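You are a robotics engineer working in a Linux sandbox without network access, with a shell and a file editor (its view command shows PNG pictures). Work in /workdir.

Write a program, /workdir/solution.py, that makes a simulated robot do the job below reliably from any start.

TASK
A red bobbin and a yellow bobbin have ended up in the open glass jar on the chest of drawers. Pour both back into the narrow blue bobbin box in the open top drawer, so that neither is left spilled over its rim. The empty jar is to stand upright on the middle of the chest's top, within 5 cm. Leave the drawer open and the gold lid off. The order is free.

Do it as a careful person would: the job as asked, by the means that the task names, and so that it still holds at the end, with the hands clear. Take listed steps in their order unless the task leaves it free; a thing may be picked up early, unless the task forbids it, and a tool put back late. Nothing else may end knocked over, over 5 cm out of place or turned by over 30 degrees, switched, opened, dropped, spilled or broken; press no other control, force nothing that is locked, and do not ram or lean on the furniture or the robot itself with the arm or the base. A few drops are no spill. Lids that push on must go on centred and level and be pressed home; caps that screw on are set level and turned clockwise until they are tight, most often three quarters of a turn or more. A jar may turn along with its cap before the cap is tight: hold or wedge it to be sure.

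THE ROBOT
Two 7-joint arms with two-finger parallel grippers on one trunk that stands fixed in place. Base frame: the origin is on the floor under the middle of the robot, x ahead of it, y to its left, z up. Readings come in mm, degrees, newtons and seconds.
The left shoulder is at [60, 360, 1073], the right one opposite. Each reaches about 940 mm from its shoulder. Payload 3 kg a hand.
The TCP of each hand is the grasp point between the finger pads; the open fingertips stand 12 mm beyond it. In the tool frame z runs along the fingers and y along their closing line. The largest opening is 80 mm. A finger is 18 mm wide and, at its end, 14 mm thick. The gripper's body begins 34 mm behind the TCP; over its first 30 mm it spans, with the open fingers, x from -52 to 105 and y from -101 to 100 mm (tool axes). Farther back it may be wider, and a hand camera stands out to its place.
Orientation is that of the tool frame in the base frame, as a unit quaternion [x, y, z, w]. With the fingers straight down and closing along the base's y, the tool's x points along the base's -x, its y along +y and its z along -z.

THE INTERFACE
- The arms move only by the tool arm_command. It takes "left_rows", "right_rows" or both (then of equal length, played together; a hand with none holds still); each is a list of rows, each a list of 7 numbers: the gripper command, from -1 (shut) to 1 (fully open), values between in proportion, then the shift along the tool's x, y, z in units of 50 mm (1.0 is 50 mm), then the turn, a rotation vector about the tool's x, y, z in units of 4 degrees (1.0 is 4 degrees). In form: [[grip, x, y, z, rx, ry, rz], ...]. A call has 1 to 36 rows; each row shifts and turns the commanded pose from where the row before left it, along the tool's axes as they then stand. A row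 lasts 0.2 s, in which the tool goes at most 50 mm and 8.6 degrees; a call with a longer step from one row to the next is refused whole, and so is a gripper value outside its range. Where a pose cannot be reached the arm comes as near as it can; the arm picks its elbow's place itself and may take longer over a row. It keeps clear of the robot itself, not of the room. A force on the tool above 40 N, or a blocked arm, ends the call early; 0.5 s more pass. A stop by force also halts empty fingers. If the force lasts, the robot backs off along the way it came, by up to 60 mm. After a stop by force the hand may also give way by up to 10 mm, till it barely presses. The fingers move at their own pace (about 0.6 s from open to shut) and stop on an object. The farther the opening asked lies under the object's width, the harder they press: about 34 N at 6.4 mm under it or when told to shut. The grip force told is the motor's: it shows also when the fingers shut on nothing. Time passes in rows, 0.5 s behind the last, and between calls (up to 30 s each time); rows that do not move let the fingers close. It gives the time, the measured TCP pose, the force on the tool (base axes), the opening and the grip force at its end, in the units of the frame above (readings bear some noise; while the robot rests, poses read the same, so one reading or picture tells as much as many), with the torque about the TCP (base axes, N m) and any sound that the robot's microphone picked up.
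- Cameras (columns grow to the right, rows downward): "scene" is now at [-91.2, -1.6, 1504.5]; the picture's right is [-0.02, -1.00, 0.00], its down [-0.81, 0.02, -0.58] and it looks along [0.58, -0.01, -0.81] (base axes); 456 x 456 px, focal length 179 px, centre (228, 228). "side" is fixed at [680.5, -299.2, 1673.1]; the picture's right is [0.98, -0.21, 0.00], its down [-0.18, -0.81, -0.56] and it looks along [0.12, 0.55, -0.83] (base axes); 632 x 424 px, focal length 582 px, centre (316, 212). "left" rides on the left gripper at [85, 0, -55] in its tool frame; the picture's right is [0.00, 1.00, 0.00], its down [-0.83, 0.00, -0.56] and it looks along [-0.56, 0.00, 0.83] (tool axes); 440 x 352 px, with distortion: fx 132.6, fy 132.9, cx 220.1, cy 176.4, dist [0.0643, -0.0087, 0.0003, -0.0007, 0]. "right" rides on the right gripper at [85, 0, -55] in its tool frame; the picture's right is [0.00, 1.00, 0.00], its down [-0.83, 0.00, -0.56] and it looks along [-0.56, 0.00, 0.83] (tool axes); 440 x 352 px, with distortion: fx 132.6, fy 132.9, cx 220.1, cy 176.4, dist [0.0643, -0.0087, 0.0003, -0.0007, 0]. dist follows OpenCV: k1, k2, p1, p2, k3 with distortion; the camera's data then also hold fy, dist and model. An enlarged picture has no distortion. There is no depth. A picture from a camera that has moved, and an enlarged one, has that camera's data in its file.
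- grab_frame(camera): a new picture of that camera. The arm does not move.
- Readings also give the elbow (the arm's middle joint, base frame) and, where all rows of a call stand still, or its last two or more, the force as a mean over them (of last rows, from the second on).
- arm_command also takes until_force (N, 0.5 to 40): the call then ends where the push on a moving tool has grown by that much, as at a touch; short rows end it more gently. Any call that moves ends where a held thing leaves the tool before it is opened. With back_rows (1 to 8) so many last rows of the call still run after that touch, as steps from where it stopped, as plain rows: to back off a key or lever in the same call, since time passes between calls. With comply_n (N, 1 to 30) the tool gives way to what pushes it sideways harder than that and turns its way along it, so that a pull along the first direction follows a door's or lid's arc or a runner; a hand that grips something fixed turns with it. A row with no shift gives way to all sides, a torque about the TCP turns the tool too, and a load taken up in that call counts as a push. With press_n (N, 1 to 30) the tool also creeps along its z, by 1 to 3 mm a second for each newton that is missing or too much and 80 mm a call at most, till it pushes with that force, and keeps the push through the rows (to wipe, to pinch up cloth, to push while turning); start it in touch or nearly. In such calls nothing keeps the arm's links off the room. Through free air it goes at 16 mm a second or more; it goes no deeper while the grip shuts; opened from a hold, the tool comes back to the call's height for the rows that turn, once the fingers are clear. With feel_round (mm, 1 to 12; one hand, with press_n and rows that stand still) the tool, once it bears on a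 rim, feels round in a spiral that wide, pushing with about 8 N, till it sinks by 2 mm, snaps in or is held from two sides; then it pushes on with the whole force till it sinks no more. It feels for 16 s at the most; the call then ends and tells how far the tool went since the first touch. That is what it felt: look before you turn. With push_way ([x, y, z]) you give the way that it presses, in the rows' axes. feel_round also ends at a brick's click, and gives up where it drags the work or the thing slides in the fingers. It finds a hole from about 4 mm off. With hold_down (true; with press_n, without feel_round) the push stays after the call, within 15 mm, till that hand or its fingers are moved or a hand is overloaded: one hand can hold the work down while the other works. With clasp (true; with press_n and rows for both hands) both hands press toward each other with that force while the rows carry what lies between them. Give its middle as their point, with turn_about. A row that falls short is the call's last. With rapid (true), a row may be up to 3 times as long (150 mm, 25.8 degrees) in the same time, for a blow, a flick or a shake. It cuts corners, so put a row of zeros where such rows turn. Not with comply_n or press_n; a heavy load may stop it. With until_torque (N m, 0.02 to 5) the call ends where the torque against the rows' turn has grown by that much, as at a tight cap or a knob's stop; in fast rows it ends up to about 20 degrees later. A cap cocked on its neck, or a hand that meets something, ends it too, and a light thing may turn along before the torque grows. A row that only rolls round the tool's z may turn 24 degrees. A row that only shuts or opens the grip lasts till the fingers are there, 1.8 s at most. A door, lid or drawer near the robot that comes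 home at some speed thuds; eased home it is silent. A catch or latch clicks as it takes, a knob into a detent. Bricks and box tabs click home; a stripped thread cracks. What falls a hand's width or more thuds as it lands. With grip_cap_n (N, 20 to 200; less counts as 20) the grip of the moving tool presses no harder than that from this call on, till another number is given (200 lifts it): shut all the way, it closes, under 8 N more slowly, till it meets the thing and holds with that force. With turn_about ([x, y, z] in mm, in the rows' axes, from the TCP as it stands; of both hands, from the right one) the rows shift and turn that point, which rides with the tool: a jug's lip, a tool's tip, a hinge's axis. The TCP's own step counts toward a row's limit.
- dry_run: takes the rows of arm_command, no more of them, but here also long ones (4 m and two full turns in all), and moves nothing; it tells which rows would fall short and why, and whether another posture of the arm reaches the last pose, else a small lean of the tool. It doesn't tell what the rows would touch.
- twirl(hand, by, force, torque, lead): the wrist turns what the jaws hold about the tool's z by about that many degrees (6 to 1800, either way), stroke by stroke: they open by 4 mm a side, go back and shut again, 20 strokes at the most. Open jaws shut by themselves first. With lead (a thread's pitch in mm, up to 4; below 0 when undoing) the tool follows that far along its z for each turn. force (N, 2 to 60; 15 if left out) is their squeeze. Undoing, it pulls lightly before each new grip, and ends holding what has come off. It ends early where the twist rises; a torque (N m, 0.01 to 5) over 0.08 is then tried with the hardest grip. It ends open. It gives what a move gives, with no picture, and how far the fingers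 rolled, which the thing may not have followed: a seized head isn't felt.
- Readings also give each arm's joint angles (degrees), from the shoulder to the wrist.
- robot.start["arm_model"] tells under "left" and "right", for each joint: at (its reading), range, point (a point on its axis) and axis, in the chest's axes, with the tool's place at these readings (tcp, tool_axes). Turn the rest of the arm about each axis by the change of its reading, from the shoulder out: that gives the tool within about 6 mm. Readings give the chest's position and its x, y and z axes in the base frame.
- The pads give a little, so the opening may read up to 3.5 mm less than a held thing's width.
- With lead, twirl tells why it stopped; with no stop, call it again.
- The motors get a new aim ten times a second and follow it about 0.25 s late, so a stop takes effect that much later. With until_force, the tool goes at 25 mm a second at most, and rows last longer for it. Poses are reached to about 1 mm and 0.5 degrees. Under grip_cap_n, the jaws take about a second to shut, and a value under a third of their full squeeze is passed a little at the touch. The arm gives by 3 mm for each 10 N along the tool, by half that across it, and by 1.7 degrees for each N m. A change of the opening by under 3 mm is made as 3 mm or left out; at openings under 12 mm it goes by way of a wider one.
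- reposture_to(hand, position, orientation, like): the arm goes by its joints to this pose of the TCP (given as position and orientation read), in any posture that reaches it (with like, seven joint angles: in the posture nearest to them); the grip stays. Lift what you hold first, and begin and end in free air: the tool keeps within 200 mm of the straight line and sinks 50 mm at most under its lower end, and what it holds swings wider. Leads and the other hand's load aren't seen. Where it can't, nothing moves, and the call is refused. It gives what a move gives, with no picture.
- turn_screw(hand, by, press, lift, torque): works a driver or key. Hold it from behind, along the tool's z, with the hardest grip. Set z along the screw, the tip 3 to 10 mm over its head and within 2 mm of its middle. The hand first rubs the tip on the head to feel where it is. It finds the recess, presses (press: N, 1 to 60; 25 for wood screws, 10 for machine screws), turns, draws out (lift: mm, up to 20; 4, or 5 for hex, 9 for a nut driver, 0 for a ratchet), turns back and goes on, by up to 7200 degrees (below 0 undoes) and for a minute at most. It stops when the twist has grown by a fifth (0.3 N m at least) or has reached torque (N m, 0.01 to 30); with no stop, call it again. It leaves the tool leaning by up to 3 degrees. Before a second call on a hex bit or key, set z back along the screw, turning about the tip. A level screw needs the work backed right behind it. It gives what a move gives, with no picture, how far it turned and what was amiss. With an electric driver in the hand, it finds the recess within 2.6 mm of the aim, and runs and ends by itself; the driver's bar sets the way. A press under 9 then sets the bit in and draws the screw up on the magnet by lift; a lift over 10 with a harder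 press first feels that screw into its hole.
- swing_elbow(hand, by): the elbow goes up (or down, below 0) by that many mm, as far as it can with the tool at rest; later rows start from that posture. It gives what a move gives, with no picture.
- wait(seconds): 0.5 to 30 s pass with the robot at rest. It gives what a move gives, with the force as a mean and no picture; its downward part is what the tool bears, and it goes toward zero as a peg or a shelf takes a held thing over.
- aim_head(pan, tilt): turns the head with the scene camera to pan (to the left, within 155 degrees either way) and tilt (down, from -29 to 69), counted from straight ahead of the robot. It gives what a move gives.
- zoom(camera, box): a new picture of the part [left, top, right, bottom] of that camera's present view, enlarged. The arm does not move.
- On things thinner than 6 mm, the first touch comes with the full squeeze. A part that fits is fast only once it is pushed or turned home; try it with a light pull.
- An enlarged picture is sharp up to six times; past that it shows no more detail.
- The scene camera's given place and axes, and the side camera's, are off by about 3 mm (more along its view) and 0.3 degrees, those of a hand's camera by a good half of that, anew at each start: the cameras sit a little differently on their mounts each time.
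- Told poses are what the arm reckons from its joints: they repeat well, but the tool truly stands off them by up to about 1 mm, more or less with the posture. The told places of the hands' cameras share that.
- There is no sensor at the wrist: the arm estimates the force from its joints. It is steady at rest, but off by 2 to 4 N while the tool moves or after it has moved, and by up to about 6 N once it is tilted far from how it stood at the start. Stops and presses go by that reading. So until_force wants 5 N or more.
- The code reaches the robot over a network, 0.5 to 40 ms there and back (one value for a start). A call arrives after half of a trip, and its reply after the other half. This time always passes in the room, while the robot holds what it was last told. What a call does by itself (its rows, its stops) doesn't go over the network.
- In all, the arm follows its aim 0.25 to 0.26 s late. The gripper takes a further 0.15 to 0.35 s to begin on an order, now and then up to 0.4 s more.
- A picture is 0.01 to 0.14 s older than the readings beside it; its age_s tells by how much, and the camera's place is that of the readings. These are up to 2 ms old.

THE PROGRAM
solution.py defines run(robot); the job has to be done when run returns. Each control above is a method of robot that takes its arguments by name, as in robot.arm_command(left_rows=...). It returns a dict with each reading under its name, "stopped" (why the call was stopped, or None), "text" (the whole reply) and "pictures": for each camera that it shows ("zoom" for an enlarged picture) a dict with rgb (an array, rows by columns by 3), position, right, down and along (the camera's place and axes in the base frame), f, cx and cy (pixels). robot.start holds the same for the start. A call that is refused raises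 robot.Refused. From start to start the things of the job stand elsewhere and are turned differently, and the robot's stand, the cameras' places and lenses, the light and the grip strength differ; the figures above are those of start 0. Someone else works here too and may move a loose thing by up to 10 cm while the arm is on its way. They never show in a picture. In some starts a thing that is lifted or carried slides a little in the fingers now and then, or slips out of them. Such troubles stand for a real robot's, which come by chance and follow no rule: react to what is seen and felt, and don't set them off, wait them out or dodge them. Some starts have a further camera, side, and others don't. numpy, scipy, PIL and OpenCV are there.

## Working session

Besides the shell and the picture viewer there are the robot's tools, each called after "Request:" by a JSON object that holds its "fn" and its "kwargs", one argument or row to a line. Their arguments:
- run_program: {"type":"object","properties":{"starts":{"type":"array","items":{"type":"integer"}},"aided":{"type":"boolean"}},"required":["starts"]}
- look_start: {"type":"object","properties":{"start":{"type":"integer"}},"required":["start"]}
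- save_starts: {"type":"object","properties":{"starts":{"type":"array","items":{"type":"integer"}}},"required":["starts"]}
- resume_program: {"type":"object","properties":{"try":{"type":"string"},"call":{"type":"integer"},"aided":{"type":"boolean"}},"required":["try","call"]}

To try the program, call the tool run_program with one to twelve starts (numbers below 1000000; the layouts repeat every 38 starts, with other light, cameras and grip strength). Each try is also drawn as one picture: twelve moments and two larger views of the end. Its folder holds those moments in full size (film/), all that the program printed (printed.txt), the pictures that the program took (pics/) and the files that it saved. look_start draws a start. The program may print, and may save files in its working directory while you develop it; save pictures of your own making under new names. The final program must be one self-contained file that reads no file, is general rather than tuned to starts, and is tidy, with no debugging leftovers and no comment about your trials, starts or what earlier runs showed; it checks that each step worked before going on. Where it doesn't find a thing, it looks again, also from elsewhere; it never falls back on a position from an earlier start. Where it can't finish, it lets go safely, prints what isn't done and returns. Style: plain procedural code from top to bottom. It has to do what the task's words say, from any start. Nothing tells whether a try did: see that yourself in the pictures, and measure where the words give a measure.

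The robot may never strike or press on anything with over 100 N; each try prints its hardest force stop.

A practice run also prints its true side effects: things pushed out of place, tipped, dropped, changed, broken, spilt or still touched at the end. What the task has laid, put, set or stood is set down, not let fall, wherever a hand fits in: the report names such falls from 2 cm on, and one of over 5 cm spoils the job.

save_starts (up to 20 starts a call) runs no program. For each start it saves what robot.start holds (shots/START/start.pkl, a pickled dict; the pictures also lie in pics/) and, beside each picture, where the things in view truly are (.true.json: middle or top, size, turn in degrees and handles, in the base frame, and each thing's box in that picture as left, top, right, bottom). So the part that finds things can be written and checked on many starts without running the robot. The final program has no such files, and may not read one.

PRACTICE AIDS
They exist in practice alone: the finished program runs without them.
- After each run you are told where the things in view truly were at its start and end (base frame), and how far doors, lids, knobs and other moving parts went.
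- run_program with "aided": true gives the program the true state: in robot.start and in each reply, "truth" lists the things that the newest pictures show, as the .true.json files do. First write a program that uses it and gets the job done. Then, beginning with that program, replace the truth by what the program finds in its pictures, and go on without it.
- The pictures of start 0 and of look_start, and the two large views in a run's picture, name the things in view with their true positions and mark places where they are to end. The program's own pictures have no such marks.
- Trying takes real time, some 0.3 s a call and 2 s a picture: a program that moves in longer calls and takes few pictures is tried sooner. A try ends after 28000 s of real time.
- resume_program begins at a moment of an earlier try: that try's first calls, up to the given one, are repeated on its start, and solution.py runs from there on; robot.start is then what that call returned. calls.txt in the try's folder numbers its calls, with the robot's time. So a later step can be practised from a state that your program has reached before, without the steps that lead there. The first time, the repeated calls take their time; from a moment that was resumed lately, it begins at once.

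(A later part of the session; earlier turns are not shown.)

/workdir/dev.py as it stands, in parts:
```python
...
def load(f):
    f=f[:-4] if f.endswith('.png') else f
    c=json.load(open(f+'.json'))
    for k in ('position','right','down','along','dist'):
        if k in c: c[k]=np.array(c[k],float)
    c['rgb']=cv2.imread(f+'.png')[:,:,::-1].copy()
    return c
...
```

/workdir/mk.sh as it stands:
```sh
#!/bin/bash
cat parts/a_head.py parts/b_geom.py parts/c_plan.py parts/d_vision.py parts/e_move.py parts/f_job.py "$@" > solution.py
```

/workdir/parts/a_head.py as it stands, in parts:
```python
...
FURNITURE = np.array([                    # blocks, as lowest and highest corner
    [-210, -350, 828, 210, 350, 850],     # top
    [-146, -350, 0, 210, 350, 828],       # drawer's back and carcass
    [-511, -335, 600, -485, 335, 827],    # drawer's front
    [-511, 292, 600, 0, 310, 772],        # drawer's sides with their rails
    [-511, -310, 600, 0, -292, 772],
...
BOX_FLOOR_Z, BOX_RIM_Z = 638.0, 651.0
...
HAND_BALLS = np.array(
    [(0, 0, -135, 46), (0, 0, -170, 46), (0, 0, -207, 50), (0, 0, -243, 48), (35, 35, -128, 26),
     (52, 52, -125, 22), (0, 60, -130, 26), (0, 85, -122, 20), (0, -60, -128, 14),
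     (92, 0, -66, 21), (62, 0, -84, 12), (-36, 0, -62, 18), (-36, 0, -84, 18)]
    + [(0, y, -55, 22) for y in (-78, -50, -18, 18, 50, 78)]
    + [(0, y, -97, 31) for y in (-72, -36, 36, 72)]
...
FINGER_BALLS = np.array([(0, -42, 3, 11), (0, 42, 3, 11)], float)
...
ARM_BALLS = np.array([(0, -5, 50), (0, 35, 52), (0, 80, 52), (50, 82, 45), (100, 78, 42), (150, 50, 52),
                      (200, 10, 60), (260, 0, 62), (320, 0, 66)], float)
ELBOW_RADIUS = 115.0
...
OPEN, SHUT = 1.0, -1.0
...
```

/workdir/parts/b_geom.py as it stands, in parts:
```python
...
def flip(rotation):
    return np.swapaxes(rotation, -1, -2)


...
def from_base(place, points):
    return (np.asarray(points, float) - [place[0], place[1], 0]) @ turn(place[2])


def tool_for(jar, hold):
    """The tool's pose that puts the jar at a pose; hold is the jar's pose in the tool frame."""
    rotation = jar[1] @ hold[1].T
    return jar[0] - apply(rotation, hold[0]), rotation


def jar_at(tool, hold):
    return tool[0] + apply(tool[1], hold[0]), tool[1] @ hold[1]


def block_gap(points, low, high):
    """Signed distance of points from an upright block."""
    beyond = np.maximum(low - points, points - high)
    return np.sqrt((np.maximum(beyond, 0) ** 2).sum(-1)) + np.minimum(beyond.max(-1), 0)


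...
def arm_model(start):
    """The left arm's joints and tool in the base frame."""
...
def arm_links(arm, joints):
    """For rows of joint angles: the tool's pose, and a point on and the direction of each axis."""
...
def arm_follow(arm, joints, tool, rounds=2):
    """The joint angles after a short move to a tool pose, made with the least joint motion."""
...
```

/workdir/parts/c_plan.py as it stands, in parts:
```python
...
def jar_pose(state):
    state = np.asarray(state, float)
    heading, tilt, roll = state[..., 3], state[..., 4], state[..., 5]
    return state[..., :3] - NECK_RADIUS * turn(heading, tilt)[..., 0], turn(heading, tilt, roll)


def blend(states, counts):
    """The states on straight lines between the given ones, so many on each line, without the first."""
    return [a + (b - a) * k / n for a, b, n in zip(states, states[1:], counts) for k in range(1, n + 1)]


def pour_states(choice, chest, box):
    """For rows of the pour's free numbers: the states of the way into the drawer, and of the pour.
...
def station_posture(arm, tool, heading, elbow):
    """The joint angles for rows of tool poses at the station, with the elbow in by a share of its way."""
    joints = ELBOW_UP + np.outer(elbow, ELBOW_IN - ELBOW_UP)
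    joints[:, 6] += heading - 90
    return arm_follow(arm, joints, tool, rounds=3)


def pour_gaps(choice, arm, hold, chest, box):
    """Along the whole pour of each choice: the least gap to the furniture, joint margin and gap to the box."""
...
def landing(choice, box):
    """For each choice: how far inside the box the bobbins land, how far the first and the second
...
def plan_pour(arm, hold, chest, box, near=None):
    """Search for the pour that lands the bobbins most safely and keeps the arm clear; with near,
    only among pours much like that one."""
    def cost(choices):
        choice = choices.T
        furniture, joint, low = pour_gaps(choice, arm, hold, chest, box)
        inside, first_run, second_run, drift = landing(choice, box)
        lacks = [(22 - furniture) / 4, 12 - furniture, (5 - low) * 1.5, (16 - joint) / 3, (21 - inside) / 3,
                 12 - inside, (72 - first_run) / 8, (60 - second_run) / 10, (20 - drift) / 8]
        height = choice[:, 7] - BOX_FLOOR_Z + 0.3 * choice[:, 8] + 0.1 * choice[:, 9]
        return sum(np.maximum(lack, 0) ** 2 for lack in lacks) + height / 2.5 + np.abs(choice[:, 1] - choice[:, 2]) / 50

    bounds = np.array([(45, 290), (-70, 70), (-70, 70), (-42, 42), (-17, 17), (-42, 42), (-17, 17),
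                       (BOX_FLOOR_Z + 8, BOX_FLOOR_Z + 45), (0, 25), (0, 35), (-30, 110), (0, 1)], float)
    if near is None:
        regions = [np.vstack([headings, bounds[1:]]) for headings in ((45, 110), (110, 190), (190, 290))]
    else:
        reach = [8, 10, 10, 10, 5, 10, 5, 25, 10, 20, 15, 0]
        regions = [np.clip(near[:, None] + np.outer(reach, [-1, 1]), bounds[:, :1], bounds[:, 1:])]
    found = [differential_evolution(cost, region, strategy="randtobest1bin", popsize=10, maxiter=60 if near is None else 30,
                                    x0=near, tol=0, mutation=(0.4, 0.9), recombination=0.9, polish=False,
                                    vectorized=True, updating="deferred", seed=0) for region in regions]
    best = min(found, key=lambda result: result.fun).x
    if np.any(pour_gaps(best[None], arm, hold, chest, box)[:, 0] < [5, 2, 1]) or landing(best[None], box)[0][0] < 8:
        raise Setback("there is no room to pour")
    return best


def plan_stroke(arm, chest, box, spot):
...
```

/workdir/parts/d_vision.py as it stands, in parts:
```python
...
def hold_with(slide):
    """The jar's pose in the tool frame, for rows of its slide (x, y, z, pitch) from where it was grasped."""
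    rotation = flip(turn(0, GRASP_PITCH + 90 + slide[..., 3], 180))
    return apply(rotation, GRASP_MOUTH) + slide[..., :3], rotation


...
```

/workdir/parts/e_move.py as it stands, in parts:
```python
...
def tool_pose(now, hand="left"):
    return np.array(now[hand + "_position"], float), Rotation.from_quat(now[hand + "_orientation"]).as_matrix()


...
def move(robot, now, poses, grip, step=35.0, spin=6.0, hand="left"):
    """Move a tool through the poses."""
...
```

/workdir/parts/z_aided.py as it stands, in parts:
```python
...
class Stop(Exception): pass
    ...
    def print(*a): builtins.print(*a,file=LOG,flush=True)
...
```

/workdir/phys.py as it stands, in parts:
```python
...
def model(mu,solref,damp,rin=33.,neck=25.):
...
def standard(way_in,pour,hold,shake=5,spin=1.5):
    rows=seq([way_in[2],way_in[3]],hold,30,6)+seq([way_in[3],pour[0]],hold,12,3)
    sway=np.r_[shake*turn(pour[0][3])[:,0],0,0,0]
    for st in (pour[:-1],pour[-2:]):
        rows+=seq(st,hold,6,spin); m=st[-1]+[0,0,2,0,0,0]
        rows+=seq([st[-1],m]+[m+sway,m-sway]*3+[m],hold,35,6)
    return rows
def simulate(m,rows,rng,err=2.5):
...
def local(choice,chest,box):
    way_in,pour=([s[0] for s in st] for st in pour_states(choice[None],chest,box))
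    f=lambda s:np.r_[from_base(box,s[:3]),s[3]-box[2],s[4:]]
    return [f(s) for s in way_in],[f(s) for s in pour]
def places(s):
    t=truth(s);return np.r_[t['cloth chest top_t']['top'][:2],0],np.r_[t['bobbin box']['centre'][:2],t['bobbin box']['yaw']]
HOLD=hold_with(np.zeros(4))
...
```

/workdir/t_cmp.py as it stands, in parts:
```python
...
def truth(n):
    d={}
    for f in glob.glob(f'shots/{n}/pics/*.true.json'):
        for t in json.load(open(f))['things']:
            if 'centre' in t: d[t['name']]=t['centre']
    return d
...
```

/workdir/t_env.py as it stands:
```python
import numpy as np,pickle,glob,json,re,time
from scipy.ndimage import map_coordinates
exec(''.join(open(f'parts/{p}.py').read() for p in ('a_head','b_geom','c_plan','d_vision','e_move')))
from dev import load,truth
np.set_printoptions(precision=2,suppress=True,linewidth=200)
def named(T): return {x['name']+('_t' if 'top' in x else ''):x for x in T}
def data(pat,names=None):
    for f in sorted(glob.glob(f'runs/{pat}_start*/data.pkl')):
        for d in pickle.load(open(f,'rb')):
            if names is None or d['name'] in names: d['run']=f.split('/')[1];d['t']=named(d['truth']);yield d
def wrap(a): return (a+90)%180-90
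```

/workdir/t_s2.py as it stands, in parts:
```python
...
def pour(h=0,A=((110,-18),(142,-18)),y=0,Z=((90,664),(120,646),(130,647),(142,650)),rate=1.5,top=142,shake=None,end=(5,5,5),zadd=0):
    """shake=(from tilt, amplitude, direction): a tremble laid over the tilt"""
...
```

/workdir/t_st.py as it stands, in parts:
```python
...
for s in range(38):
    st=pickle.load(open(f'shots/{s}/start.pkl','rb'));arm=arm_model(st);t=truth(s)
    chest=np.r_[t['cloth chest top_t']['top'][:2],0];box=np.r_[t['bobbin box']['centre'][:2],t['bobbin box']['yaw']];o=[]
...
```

```bash
cd /workdir; cat > phys3.py <<'E'
from phys import *
import multiprocessing as mp,sys
from collections import Counter
MS=None
def stats(rows,n=60,seed=0):
    global MS
    if MS is None: MS=[model(mu,.006,dm,neck=26.5) for mu in (.42,.5,.58) for dm in (.35,.5)]
    rng=np.random.default_rng(seed)
    R=[simulate(MS[i%6],rows,rng) for i in range(n)]
    c=Counter(k for r in R for k in r[0]); E=np.array([e for r in R for e in r[1] if e])
    return f"out {c['out']} stack {c['stack']} jar {c['jar']} tilt {np.median(E[:,0]):.0f} v {np.median(E[:,1]):.2f}"
PL=pickle.load(open('v/plans.pkl','rb'))
def one(a):
    s,z,spin=a
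    c=PL[s].copy()
    if z: c[7]=z
    return a,stats(standard(*local(c,*places(s)),HOLD,spin=spin))
if __name__=='__main__':
    with mp.Pool(2) as P:
        for r in P.imap(one,[(9,0,1.5),(9,658,1.5),(9,670,1.5),(10,650,1.5),(10,658,1.5),(10,664,1.5),(10,670,1.5),(10,680,1.5),(10,670,.6),(10,658,.6),(19,0,1.5),(21,0,1.5),(20,0,1.5),(32,0,1.5)]): print(*r,flush=True)
E
OMP_NUM_THREADS=1 timeout 575 python3 phys3.py
```

```text
(9, 0, 1.5) out 3 stack 0 jar 0 tilt 122 v 0.42
(9, 658, 1.5) out 3 stack 0 jar 2 tilt 121 v 0.44
(9, 670, 1.5) out 6 stack 0 jar 0 tilt 122 v 0.45
(10, 650, 1.5) out 8 stack 1 jar 0 tilt 119 v 0.45
(10, 658, 1.5) out 6 stack 1 jar 0 tilt 119 v 0.45
(10, 664, 1.5) out 5 stack 0 jar 0 tilt 120 v 0.47
(10, 670, 1.5) out 13 stack 0 jar 0 tilt 118 v 0.47
(10, 680, 1.5) out 19 stack 0 jar 0 tilt 120 v 0.45
(10, 670, 0.6) out 9 stack 0 jar 0 tilt 119 v 0.42
(10, 658, 0.6) out 7 stack 0 jar 0 tilt 117 v 0.44
(19, 0, 1.5) out 16 stack 0 jar 0 tilt 122 v 0.46
(21, 0, 1.5) out 5 stack 0 jar 0 tilt 122 v 0.46
(20, 0, 1.5) out 9 stack 0 jar 2 tilt 121 v 0.43
(32, 0, 1.5) out 6 stack 0 jar 0 tilt 120 v 0.45
```

```bash
cd /workdir; cp parts/c_plan.py v/c_plan_v3.py; python3 - <<'E'
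p='parts/c_plan.py'; s=open(p).read()
def rep(a,b):
    global s
    assert s.count(a)==1,a
    s=s.replace(a,b)
rep("(60 - second_run) / 10, (20 - drift) / 8]","(60 - second_run) / 10, (20 - drift) / 8,\n                 (choice[:, 7] - BOX_RIM_Z - 7) / 3]")
old=s[s.index("    if near is None:\n        regions"):s.index("    best = min(found")]
rep(old,'''    if near is None:
        regions = [np.vstack([headings, bounds[1:]]) for headings in ((45, 110), (110, 190), (190, 290))]
    else:
        reach = [8, 10, 10, 10, 5, 10, 5, 25, 10, 20, 15, 0]
        regions = [np.clip(near[:, None] + np.outer(reach, [-1, 1]), bounds[:, :1], bounds[:, 1:])]
    found = []
    for seed in range(4 if near is None else 1):
        found += [differential_evolution(cost, region, strategy="randtobest1bin", popsize=10, maxiter=60 if near is None else 30,
                                         x0=near, tol=0, mutation=(0.4, 0.9), recombination=0.9, polish=False,
                                         vectorized=True, updating="deferred", seed=seed) for region in regions]
        if min(result.fun for result in found) < 12:
            break
    globals()['FOUND']=found
''')
open(p,'w').write(s)
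E
cat > t_p3.py <<'E'
from t_env import *
import sys,multiprocessing as mp
def one(s):
    st=pickle.load(open(f'shots/{s}/start.pkl','rb'));arm=arm_model(st);t=truth(s);hold=hold_with(np.zeros(4))
    chest=np.r_[t['cloth chest top_t']['top'][:2],0];box=np.r_[t['bobbin box']['centre'][:2],t['bobbin box']['yaw']]
    out=[];x=None
    for sl in ((0,0,0,0),(-5,0,0,1),(-6.4,0,0,6.5)):
        hold=hold_with(np.array(sl,float))
        try: x=plan_pour(arm,hold,chest,box,near=x)
        except Setback as e: out.append(str(e));continue
        g=pour_gaps(x[None],arm,hold,chest,box).ravel()
        if not sl[0]: out.append(str([(int(r.x[0]),round(float(r.fun))) for r in FOUND if r.fun<60]))
        if sl[3]!=1: out.append(re.sub(' +',' ',f"{s} rel {wrap(x[0]-box[2]):.0f} {x[:-1].round().astype(int)} {x[-1]:.1f} gaps {g.round()} land {np.ravel(landing(x[None],box)).round()} cost {min(r.fun for r in FOUND):.0f}"))
    return '\n'.join(out)
if __name__=='__main__':
    with mp.Pool(2) as P:
        for r in P.imap(one,list(map(int,sys.argv[1:]))): print(r,flush=True)
E
OMP_NUM_THREADS=1 timeout 575 python3 t_p3.py 10 19 0 14 20 21 26 32 37
```

```text
multiprocessing.pool.RemoteTraceback: 
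"""
Traceback (most recent call last):
  File "/workdir/t_p3.py", line 12, in one
    if not sl[0]: out.append(str([(int(r.x[0]),round(float(r.fun))) for r in FOUND if r.fun<60]))
                                                                             ^^^^^
NameError: name 'FOUND' is not defined
"""

The above exception was the direct cause of the following exception:

Traceback (most recent call last):
  File "/workdir/t_p3.py", line 17, in <module>
    for r in P.imap(one,list(map(int,sys.argv[1:]))): print(r,flush=True)
             ~~~~~~^^^^^^^^^^^^^^^^^^^^^^^^^^^^^^^^^
NameError: name 'FOUND' is not defined
```

```bash
cd /workdir; sed -i 's/^import sys,multiprocessing as mp/import sys,t_env,multiprocessing as mp/; s/in FOUND/in t_env.FOUND/g' t_p3.py; OMP_NUM_THREADS=1 timeout 575 python3 t_p3.py 10 19 0 14 20 21 26 32 37
```

```text
[(57, 18), (141, 36), (228, 34), (57, 18), (143, 35), (228, 33), (57, 18), (144, 37), (228, 33), (57, 18), (144, 35), (228, 33)]
10 rel 57 [ 58 -30 -70 -40 -17 1 -17 657 0 20 25] 0.8 gaps [21. 18. 5.] land [17. 53. 53. 18.] cost 18
10 rel 71 [ 72 -33 -57 -38 -17 -8 -17 665 1 20 40] 0.8 gaps [19. 19. 5.] land [18. 46. 46. 20.] cost 32
[(86, 24), (163, 22), (221, 27), (87, 24), (164, 22), (226, 25), (70, 25), (161, 22), (228, 25), (86, 24), (160, 23), (223, 25)]
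19 rel -47 [162 -9 -2 -8 17 -39 17 659 0 35 75] 0.5 gaps [12. 14. 9.] land [16. 60. 60. 31.] cost 22
there is no room to pour
[(62, 17), (110, 46), (64, 17), (110, 47), (62, 17), (110, 46), (63, 17), (110, 46)]
0 rel -30 [ 63 -40 -62 -5 14 -18 2 655 3 21 12] 0.8 gaps [14. 11. 5.] land [17. 68. 58. 17.] cost 17
0 rel -23 [ 70 -43 -50 -6 15 -18 3 664 0 19 17] 0.8 gaps [12. 10. 4.] land [15. 64. 77. 17.] cost 31
[(91, 14), (138, 38), (223, 44), (92, 14), (143, 38), (223, 47), (91, 14), (146, 38), (287, 14), (91, 14), (147, 37), (221, 45)]
14 rel -35 [ 92 6 8 10 -14 41 -14 652 5 35 26] 0.5 gaps [13. 18. 5.] land [18. 70. 70. 31.] cost 14
14 rel -37 [ 90 8 8 4 -16 42 -16 673 1 35 27] 0.5 gaps [ 9. 17. 18.] land [16. 70. 71. 38.] cost 62
[(90, 17), (218, 60), (90, 17), (90, 17), (117, 29), (90, 17), (118, 29)]
20 rel -56 [ 90 -38 -37 23 17 3 17 651 4 9 40] 0.6 gaps [17. 13. 5.] land [17. 53. 53. 20.] cost 17
20 rel -52 [ 94 -38 -30 20 16 -6 16 657 0 20 46] 0.6 gaps [16. 13. 5.] land [17. 54. 54. 26.] cost 19
[(64, 10), (235, 52)]
21 rel 13 [ 65 -40 -57 -42 3 -39 -10 652 3 18 15] 0.8 gaps [19. 14. 5.] land [19. 97. 94. 14.] cost 10
21 rel 21 [ 73 -42 -47 -42 1 -42 -12 662 0 22 24] 0.8 gaps [14. 13. 5.] land [ 17. 72. 102. 14.] cost 20
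[(64, 22), (69, 22), (69, 22), (65, 22)]
26 rel -7 [ 69 -39 -56 42 -11 10 7 652 4 18 20] 0.7 gaps [13. 11. 5.] land [17. 96. 63. 3.] cost 22
26 rel 1 [ 77 -41 -48 39 -12 11 6 663 0 23 28] 0.7 gaps [12. 10. 4.] land [14. 92. 64. 6.] cost 33
[(72, 21), (122, 17), (229, 36), (69, 21), (122, 17), (230, 36), (72, 21), (122, 17), (218, 45), (71, 21), (122, 17), (217, 44)]
32 rel -54 [123 -39 -2 -22 -16 0 -16 651 4 2 61] 0.6 gaps [17. 13. 5.] land [17. 53. 53. 22.] cost 17
32 rel -52 [125 -33 -2 -20 -15 2 -15 652 3 19 66] 0.6 gaps [15. 12. 5.] land [18. 53. 54. 22.] cost 19
[(109, 11), (148, 13), (203, 26)]
37 rel -48 [110 -27 -12 15 15 -6 15 651 5 2 44] 0.6 gaps [21. 16. 5.] land [18. 56. 56. 21.] cost 11
37 rel -40 [118 -26 3 5 12 -15 11 652 5 18 52] 0.6 gaps [20. 15. 5.] land [20. 62. 60. 20.] cost 10
```

```bash
cd /workdir; cat parts/z_exp.py | head -30; python3 - <<'E'
from t_env import *
from collections import Counter
c=Counter()
for f in sorted(glob.glob('runs/00*_start*/data.pkl')):
    D=pickle.load(open(f,'rb'))
    c[(f.split('/')[1][:3],tuple(d['name'] for d in D))]+=1
for k,v in c.items(): print(v,str(k)[:300])
E
```

```text
np.set_printoptions(precision=1,suppress=True,linewidth=200)
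def hold_for(a):
    R0=turn(0,90+a,180)
    gh=max(52*np.cos(np.radians(a))-50*np.sin(np.radians(a))+5,40)
    t=np.array([-5,0,gh-93])
    return (-R0.T@t,R0.T)
def run(robot):
    r=robot.start;hold=hold_for(4)
    def look(n):
        z=robot.grab_frame(camera='left');t={x['name']+('_t' if 'top' in x else ''):x for x in z['truth']};T=tool_pose(r);M=jar_at(T,hold)
        b=np.r_[t['bobbin box']['centre'][:2],t['bobbin box']['yaw']]
        print(n,r['stopped'],[(((np.array(x['centre'])-M[0])@M[1]).round().tolist() if x['centre'][2]>660 else ('B',(from_base(b,x['centre'])).round().tolist()),x['tilt']) for x in z['truth'] if x['name']=='thread bobbin'])
    M=jar_at(tool_pose(r),hold);h,ti,ro=Rotation.from_matrix(M[1]).as_euler('ZYZ',degrees=True)
    S=np.r_[M[0]+28*turn(h,ti)[:,0],h,ti,ro];print(S);look('0')
    def go(states,**k):
        nonlocal r
        r=move(robot,r,[tool_for(jar_pose(s),hold) for s in states],SHUT,**k)
    exec(EXP)
1 ('008', ('survey', 'pre', 'near', 'at', 'lift', 'station', 'high', 'low', '142', 'shake4', 'back', 'low2', 'over', 'end'))
8 ('008', ('survey', 'pre', 'near', 'at', 'lift', 'station', 'high', 'low', '142', 'back', 'low2', 'over', 'end'))
1 ('008', ('survey', 'pre', 'near', 'at', 'lift', 'stop', 'stop2'))
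2 ('008', ('survey', 'pre', 'near', 'at', 'lift', 'station', 'high', 'low', '142', 'shake4', 'shake5', 'shake6', 'shake8', 'back', 'low2', 'over', 'end'))
```

```bash
cd /workdir; cp v/c_plan_v3.py parts/c_plan.py; cat > parts/x5.py <<'E'


def tip_out(robot, now, hold, pour, shake):
    move(robot, now, [tool_for(jar_pose(pour[0]), hold)], SHUT, step=12, spin=3)
    out = []
    for state in blend(pour, [2, 2, 4, 2]):
        move(robot, now, [tool_for(jar_pose(state), hold)], SHUT, step=6, spin=1.5)
        truth = robot.grab_frame(camera="left")["truth"]
        mouth, axes = jar_at(tool_pose(now), hold)
        d = [round(float(-((np.array(t["centre"]) - mouth) @ axes)[2])) if t["centre"][2] > 652 else "B" for t in truth if t["name"] == "thread bobbin"]
        out.append(f"{state[4]:.0f}:" + ",".join(map(str, d)))
    open("exit.txt", "w").write(" ".join(out))
    raise KeyboardInterrupt


_run = run
def run(robot):
    global retrace, swing_to
    _r, _s = retrace, swing_to
    import os
    retrace = lambda *a: (_ for _ in ()).throw(KeyboardInterrupt())
    try:
        _run(robot)
    except KeyboardInterrupt:
        pass
E
./mk.sh parts/x5.py
```

```text
(no output)
```

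Request:
{"fn": "run_program", "kwargs": {
  "starts": [4,9,10,17,19,21],
  "aided": true
}}

```text
start 4: the program ran to its end; ended at 72 s after 45 calls; force stops 0; side effects: button jar tipped; button jar is still touched; picture: runs/019_start4/film.png
truly, at the start (base frame, mm): button jar middle [750.0, 118.0, 896.0], turned -90.0 degrees; bobbin box top [557.0, 351.0, 638.0], turned -84.0 degrees; cloth chest top top [848.0, 270.0, 850.0], turned -90.0 degrees; thread bobbin middle [750.0, 131.0, 860.0], turned -90.0 degrees; bobbin box middle [557.0, 351.0, 643.0], turned -84.0 degrees; thread bobbin middle [750.0, 105.0, 860.0], turned -90.0 degrees
truly, at the end (base frame, mm): button jar middle [567.0, 314.0, 718.0], turned 61.0 degrees; bobbin box top [557.0, 351.0, 638.0], turned -84.0 degrees; cloth chest top top [848.0, 270.0, 850.0], turned -90.0 degrees; thread bobbin middle [556.0, 352.0, 650.0], turned 31.0 degrees; bobbin box middle [557.0, 351.0, 643.0], turned -84.0 degrees; thread bobbin middle [547.0, 362.0, 650.0], turned 34.0 degrees; top cloth chest drawer middle [472.0, 270.0, 684.0], slid to 310.0 (shut 0.0, open 313.0); middle cloth chest drawer middle [782.0, 270.0, 444.0], slid to 0.0 (shut 0.0, open 313.0)
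truly, parts that move: top cloth chest drawer slides from 0 (shut) to 313 (open) mm: 310 at the start, 310 to 310 on the way, 310 at the end; middle cloth chest drawer slides from 0 (shut) to 313 (open) mm: 0 at the start, 0 to 0 on the way, 0 at the end

start 9: the program ran to its end; ended at 74 s after 46 calls; force stops 0; side effects: button jar tipped; button jar is still touched; picture: runs/019_start9/film.png
truly, at the start (base frame, mm): button jar middle [717.0, 150.0, 896.0], turned -90.0 degrees; bobbin box top [535.0, 333.0, 638.0], turned 62.0 degrees; cloth chest top top [848.0, 270.0, 850.0], turned -90.0 degrees; thread bobbin middle [717.0, 163.0, 860.0], turned -90.0 degrees; bobbin box middle [535.0, 333.0, 643.0], turned 62.0 degrees; thread bobbin middle [717.0, 137.0, 860.0], turned -90.0 degrees; jar lid middle [817.0, 30.0, 857.0], turned -90.0 degrees; second window sash middle [543.0, 852.0, 1465.0], turned to 0.0 degrees (shut 0.0, open 80.0)
truly, at the end (base frame, mm): button jar middle [521.0, 296.0, 708.0], turned 38.0 degrees; bobbin box top [535.0, 333.0, 638.0], turned 62.0 degrees; cloth chest top top [848.0, 270.0, 850.0], turned -90.0 degrees; thread bobbin middle [535.0, 327.0, 650.0], turned 47.0 degrees; bobbin box middle [535.0, 333.0, 643.0], turned 62.0 degrees; thread bobbin middle [519.0, 334.0, 650.0], turned 10.0 degrees; top cloth chest drawer middle [473.0, 270.0, 684.0], slid to 310.0 (shut 0.0, open 313.0); middle cloth chest drawer middle [782.0, 270.0, 444.0], slid to 0.0 (shut 0.0, open 313.0); jar lid middle [817.0, 30.0, 857.0], turned -90.0 degrees
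truly, parts that move: second window sash turns from 0 (shut) to 80 (open) degrees: 0 at the start, 0 to 0 on the way, 0 at the end; top cloth chest drawer slides from 0 (shut) to 313 (open) mm: 310 at the start, 310 to 310 on the way, 310 at the end; middle cloth chest drawer slides from 0 (shut) to 313 (open) mm: 0 at the start, 0 to 0 on the way, 0 at the end

start 10: the program ran to its end; ended at 75 s after 46 calls; force stops 0; side effects: button jar tipped; button jar is still touched; picture: runs/019_start10/film.png
truly, at the start (base frame, mm): button jar middle [809.0, 150.0, 896.0], turned -90.0 degrees; bobbin box top [716.0, 319.0, 638.0], turned 1.0 degrees; cloth chest top top [948.0, 270.0, 850.0], turned -90.0 degrees; thread bobbin middle [809.0, 163.0, 860.0], turned -90.0 degrees; bobbin box middle [716.0, 319.0, 643.0], turned 1.0 degrees; thread bobbin middle [809.0, 137.0, 860.0], turned -90.0 degrees
truly, at the end (base frame, mm): button jar middle [715.0, 299.0, 732.0], turned 70.0 degrees; bobbin box top [716.0, 319.0, 638.0], turned 1.0 degrees; cloth chest top top [948.0, 270.0, 850.0], turned -90.0 degrees; thread bobbin middle [724.0, 325.0, 651.0], turned -54.0 degrees; bobbin box middle [716.0, 319.0, 643.0], turned 1.0 degrees; thread bobbin middle [736.0, 337.0, 645.0], turned 20.0 degrees; top cloth chest drawer middle [572.0, 270.0, 684.0], slid to 310.0 (shut 0.0, open 313.0); middle cloth chest drawer middle [882.0, 270.0, 444.0], slid to 0.0 (shut 0.0, open 313.0); jar lid middle [909.0, 30.0, 857.0], turned -90.0 degrees
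truly, parts that move: top cloth chest drawer slides from 0 (shut) to 313 (open) mm: 310 at the start, 310 to 310 on the way, 310 at the end; middle cloth chest drawer slides from 0 (shut) to 313 (open) mm: 0 at the start, 0 to 0 on the way, 0 at the end

start 17: the program ran to its end; ended at 74 s after 45 calls; force stops 0; side effects: button jar tipped; button jar is still touched; picture: runs/019_start17/film.png
truly, at the start (base frame, mm): button jar middle [684.0, 200.0, 896.0], turned -90.0 degrees; bobbin box top [518.0, 411.0, 638.0], turned 93.0 degrees; cloth chest top top [848.0, 320.0, 850.0], turned -90.0 degrees; thread bobbin middle [684.0, 213.0, 860.0], turned -90.0 degrees; bobbin box middle [518.0, 411.0, 643.0], turned 93.0 degrees; thread bobbin middle [684.0, 187.0, 860.0], turned -90.0 degrees; jar lid middle [784.0, 80.0, 857.0], turned -90.0 degrees
truly, at the end (base frame, mm): button jar middle [521.0, 378.0, 719.0], turned 24.0 degrees; bobbin box top [518.0, 411.0, 638.0], turned 93.0 degrees; cloth chest top top [848.0, 320.0, 850.0], turned -90.0 degrees; thread bobbin middle [498.0, 441.0, 649.0], turned 122.0 degrees; bobbin box middle [518.0, 411.0, 643.0], turned 93.0 degrees; thread bobbin middle [526.0, 432.0, 645.0], turned 3.0 degrees; top cloth chest drawer middle [473.0, 320.0, 684.0], slid to 310.0 (shut 0.0, open 313.0); middle cloth chest drawer middle [782.0, 320.0, 444.0], slid to 0.0 (shut 0.0, open 313.0); jar lid middle [784.0, 80.0, 857.0], turned -90.0 degrees
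truly, parts that move: top cloth chest drawer slides from 0 (shut) to 313 (open) mm: 310 at the start, 310 to 310 on the way, 310 at the end; middle cloth chest drawer slides from 0 (shut) to 313 (open) mm: 0 at the start, 0 to 0 on the way, 0 at the end

start 19: the program ran to its end; ended at 91 s after 57 calls; force stops 0; side effects: button jar tipped; button jar is still touched; picture: runs/019_start19/film.png
truly, at the start (base frame, mm): button jar middle [719.0, 150.0, 896.0], turned -90.0 degrees; bobbin box top [559.0, 431.0, 638.0], turned -151.0 degrees; cloth chest top top [848.0, 270.0, 850.0], turned -90.0 degrees; thread bobbin middle [719.0, 163.0, 860.0], turned -90.0 degrees; bobbin box middle [559.0, 431.0, 643.0], turned -151.0 degrees; thread bobbin middle [719.0, 137.0, 860.0], turned -90.0 degrees; jar lid middle [819.0, 30.0, 857.0], turned -90.0 degrees
truly, at the end (base frame, mm): button jar middle [592.0, 427.0, 761.0], turned 106.0 degrees; bobbin box top [559.0, 431.0, 638.0], turned -151.0 degrees; cloth chest top top [848.0, 270.0, 850.0], turned -90.0 degrees; thread bobbin middle [563.0, 442.0, 667.0], turned -4.0 degrees; bobbin box middle [559.0, 431.0, 643.0], turned -151.0 degrees; thread bobbin middle [514.0, 414.0, 661.0], turned 80.0 degrees; top cloth chest drawer middle [473.0, 270.0, 684.0], slid to 310.0 (shut 0.0, open 313.0); middle cloth chest drawer middle [782.0, 270.0, 444.0], slid to 0.0 (shut 0.0, open 313.0)
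truly, parts that move: top cloth chest drawer slides from 0 (shut) to 313 (open) mm: 310 at the start, 310 to 310 on the way, 310 at the end; middle cloth chest drawer slides from 0 (shut) to 313 (open) mm: 0 at the start, 0 to 0 on the way, 0 at the end

start 21: the program ran to its end; ended at 75 s after 46 calls; force stops 0; side effects: button jar tipped; button jar is still touched; picture: runs/019_start21/film.png
truly, at the start (base frame, mm): button jar middle [668.0, 150.0, 896.0], turned -90.0 degrees; bobbin box top [627.0, 335.0, 638.0], turned 52.0 degrees; cloth chest top top [848.0, 270.0, 850.0], turned -90.0 degrees; thread bobbin middle [668.0, 163.0, 860.0], turned -90.0 degrees; bobbin box middle [627.0, 335.0, 643.0], turned 52.0 degrees; thread bobbin middle [668.0, 137.0, 860.0], turned -90.0 degrees; jar lid middle [768.0, 30.0, 857.0], turned -90.0 degrees
truly, at the end (base frame, mm): button jar middle [614.0, 297.0, 729.0], turned 68.0 degrees; bobbin box top [627.0, 335.0, 638.0], turned 52.0 degrees; cloth chest top top [848.0, 270.0, 850.0], turned -90.0 degrees; thread bobbin middle [617.0, 322.0, 645.0], turned -35.0 degrees; bobbin box middle [627.0, 335.0, 643.0], turned 52.0 degrees; thread bobbin middle [595.0, 326.0, 649.0], turned -140.0 degrees; top cloth chest drawer middle [472.0, 270.0, 684.0], slid to 310.0 (shut 0.0, open 313.0); middle cloth chest drawer middle [782.0, 270.0, 444.0], slid to 0.0 (shut 0.0, open 313.0); jar lid middle [768.0, 30.0, 857.0], turned -90.0 degrees
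truly, parts that move: top cloth chest drawer slides from 0 (shut) to 313 (open) mm: 310 at the start, 310 to 310 on the way, 310 at the end; middle cloth chest drawer slides from 0 (shut) to 313 (open) mm: 0 at the start, 0 to 0 on the way, 0 at the end
```

```bash
cd /workdir; for f in runs/019_start*/exit.txt; do cat $f; echo; done
```

```text
106:63,32 110:49,33 114:49,32 118:46,30 122:42,25 126:41,25 130:-14,B 134:B,B 139:B,B 144:B,B
106:78,78 110:66,66 114:39,38 118:36,37 122:36,37 126:37,37 130:B,B 134:B,B 139:B,B 144:B,B
106:82,82 110:74,73 114:49,43 118:47,40 122:44,39 126:31,23 130:31,23 134:31,23 139:30,22 144:-48,-77
106:72,71 110:66,66 114:51,34 118:34,17 122:34,17 126:34,17 130:34,17 134:-3,B 139:B,B 144:B,B
106:82,82 110:72,70 114:B,B 118:B,B 122:B,B 126:B,B 130:B,B 134:B,B 139:B,B 144:B,B
106:83,83 110:76,75 114:40,23 118:40,23 122:40,23 126:40,23 130:38,20 134:B,B 139:B,B 144:B,B
```

```bash
cd /workdir; python3 - <<'E'
p='parts/c_plan.py'; s=open(p).read()
def rep(a,b):
    global s
    assert s.count(a)==1,a
    s=s.replace(a,b)
rep("(60 - second_run) / 10, (20 - drift) / 8]","(60 - second_run) / 10, (20 - drift) / 8,\n                 (choice[:, 7] - BOX_RIM_Z - 8) / 4]")
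open(p,'w').write(s)
t=open('t_p3.py').read()
t=t.replace("        if not sl[0]: out.append(str([(int(r.x[0]),round(float(r.fun))) for r in t_env.FOUND if r.fun<60]))\n","").replace(" cost {min(r.fun for r in t_env.FOUND):.0f}","")
open('t_p3.py','w').write(t)
E
OMP_NUM_THREADS=1 timeout 575 python3 t_p3.py 10 19 0 14 26 21
```

```text
10 rel 57 [ 58 -33 -69 -37 -17 4 -17 657 1 20 4] 0.9 gaps [21. 18. 5.] land [17. 52. 52. 19.]
10 rel 71 [ 72 -35 -57 -36 -17 -1 -17 665 1 20 16] 0.9 gaps [19. 16. 5.] land [18. 47. 47. 23.]
19 rel -46 [163 -9 0 -6 16 -36 16 661 2 35 66] 0.5 gaps [12. 14. 12.] land [17. 60. 60. 30.]
there is no room to pour
0 rel -31 [ 62 -40 -63 -5 14 -19 3 655 2 22 12] 0.8 gaps [14. 11. 5.] land [17. 68. 58. 18.]
0 rel -24 [ 69 -43 -52 -7 15 -16 2 664 0 19 16] 0.8 gaps [12. 10. 4.] land [15. 66. 72. 16.]
14 rel -34 [ 93 -2 9 22 -13 42 -14 653 5 35 8] 0.6 gaps [13. 23. 5.] land [17. 71. 73. 20.]
14 rel -35 [ 92 -5 10 11 -14 42 -15 675 2 35 8] 0.6 gaps [10. 21. 17.] land [17. 72. 74. 31.]
26 rel -11 [ 65 -39 -60 42 -12 11 5 654 2 19 16] 0.8 gaps [14. 11. 5.] land [17. 96. 65. 1.]
26 rel -3 [ 73 -41 -52 41 -12 12 3 664 0 23 24] 0.8 gaps [12. 10. 5.] land [15. 94. 65. 3.]
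21 rel 14 [ 66 -39 -57 -42 3 -39 -10 652 4 19 17] 0.8 gaps [19. 15. 5.] land [18. 98. 95. 13.]
21 rel 21 [ 73 -43 -49 -42 1 -42 -13 663 0 18 24] 0.8 gaps [16. 13. 5.] land [ 17. 71. 102. 14.]
```

```bash
cd /workdir; cat > t_bind.py <<'E'
from t_env import *
import sys
for s,x in ((19,[163,-9,0,-6,16,-36,16,661,2,35,66,.5]),(14,[93,-2,9,22,-13,42,-14,653,5,35,8,.6]),(0,[62,-40,-63,-5,14,-19,3,655,2,22,12,.8]),(26,[65,-39,-60,42,-12,11,5,654,2,19,16,.8])):
    st=pickle.load(open(f'shots/{s}/start.pkl','rb'));arm=arm_model(st);t=truth(s);hold=hold_with(np.zeros(4))
    chest=np.r_[t['cloth chest top_t']['top'][:2],0];box=np.r_[t['bobbin box']['centre'][:2],t['bobbin box']['yaw']]
    c=np.array([x],float);way_in,pour=pour_states(c,chest,box)
    carried=np.vstack([HAND_BALLS,FINGER_BALLS])
    j=station_posture(arm,tool_for(jar_pose(way_in[0]),hold),c[:,0],c[:,-1]);print(s,from_base(chest,box))
    for state in blend(way_in+pour,[3,6,1,2,1,1,2,1]):
        tool=tool_for(jar_pose(state),hold);j=arm_follow(arm,j,tool)
        (p,R),points,axes=arm_links(arm,j)
        balls=from_base(chest,np.concatenate([p[:,None]+carried[:,:3]@flip(R),points[:,4:5]+ARM_BALLS[:,:1]*axes[:,4:5]-ARM_BALLS[:,1:2]*axes[:,5:6],points[:,3:4]],1))[0]
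        G=np.array([block_gap(balls,b[:3],b[3:]) for b in FURNITURE])-np.r_[carried[:,3],ARM_BALLS[:,2],ELBOW_RADIUS]
        b,k=np.unravel_index(G.argmin(),G.shape)
        if G.min()<19: print('  tilt',state[0,4],'block',b,'ball',np.vstack([carried,np.c_[ARM_BALLS,0*ARM_BALLS[:,0]],[0,0,0,0]])[k],balls[k].round(),G.min().round())
E
python3 t_bind.py
```

```text
19 [-289.  161. -151.]
  tilt 134.0 block 3 ball [  0.  72. -97.  31.] [-295.  250.  779.] 12.0
  tilt 144.0 block 3 ball [  0.  72. -97.  31.] [-311.  258.  799.] 12.0
14 [-328.  166.  -53.]
  tilt 93.5 block 0 ball [   0.   85. -122.   20.] [-248.  123.  837.] 18.0
  tilt 97.75 block 0 ball [   0.   85. -122.   20.] [-246.  135.  828.] 16.0
  tilt 102.0 block 0 ball [   0.   85. -122.   20.] [-245.  147.  819.] 16.0
  tilt 110.0 block 0 ball [   0.   85. -122.   20.] [-241.  169.  811.] 15.0
  tilt 118.0 block 0 ball [   0.   85. -122.   20.] [-238.  189.  801.] 19.0
  tilt 134.0 block 0 ball [ 0. 80. 52.  0.] [-234.  202.  913.] 16.0
  tilt 144.0 block 0 ball [   0.   85. -122.   20.] [-215.  224.  795.] 13.0
0 [-230.   22.   93.]
  tilt 83.33333333333333 block 0 ball [  0.  88. -48.  15.] [-240.  -49.  853.] 15.0
  tilt 93.5 block 0 ball [  0.  88. -48.  15.] [-234.  -25.  804.] 19.0
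  tilt 102.0 block 0 ball [  0.  72. -97.  31.] [-253.   21.  813.] 15.0
  tilt 110.0 block 0 ball [  0.  72. -97.  31.] [-251.   44.  809.] 14.0
  tilt 118.0 block 0 ball [  0.  72. -97.  31.] [-250.   66.  802.] 17.0
  tilt 126.0 block 0 ball [  0.  72. -97.  31.] [-244.   80.  793.] 18.0
26 [-222.   24. -104.]
  tilt 83.33333333333333 block 0 ball [  0.  88. -48.  15.] [-239.  -78.  852.] 14.0
  tilt 93.5 block 0 ball [  0.  88. -48.  15.] [-232.  -55.  802.] 19.0
  tilt 102.0 block 0 ball [  0.  72. -97.  31.] [-251.  -11.  812.] 13.0
  tilt 110.0 block 0 ball [  0.  72. -97.  31.] [-250.   12.  809.] 14.0
  tilt 118.0 block 0 ball [  0.  72. -97.  31.] [-249.   34.  802.] 16.0
  tilt 126.0 block 0 ball [  0.  72. -97.  31.] [-237.   68.  793.] 13.0
  tilt 134.0 block 0 ball [   0.   85. -122.   20.] [-229.  122.  798.] 16.0
  tilt 144.0 block 0 ball [  0.  72. -97.  31.] [-227.  120.  783.] 17.0
```

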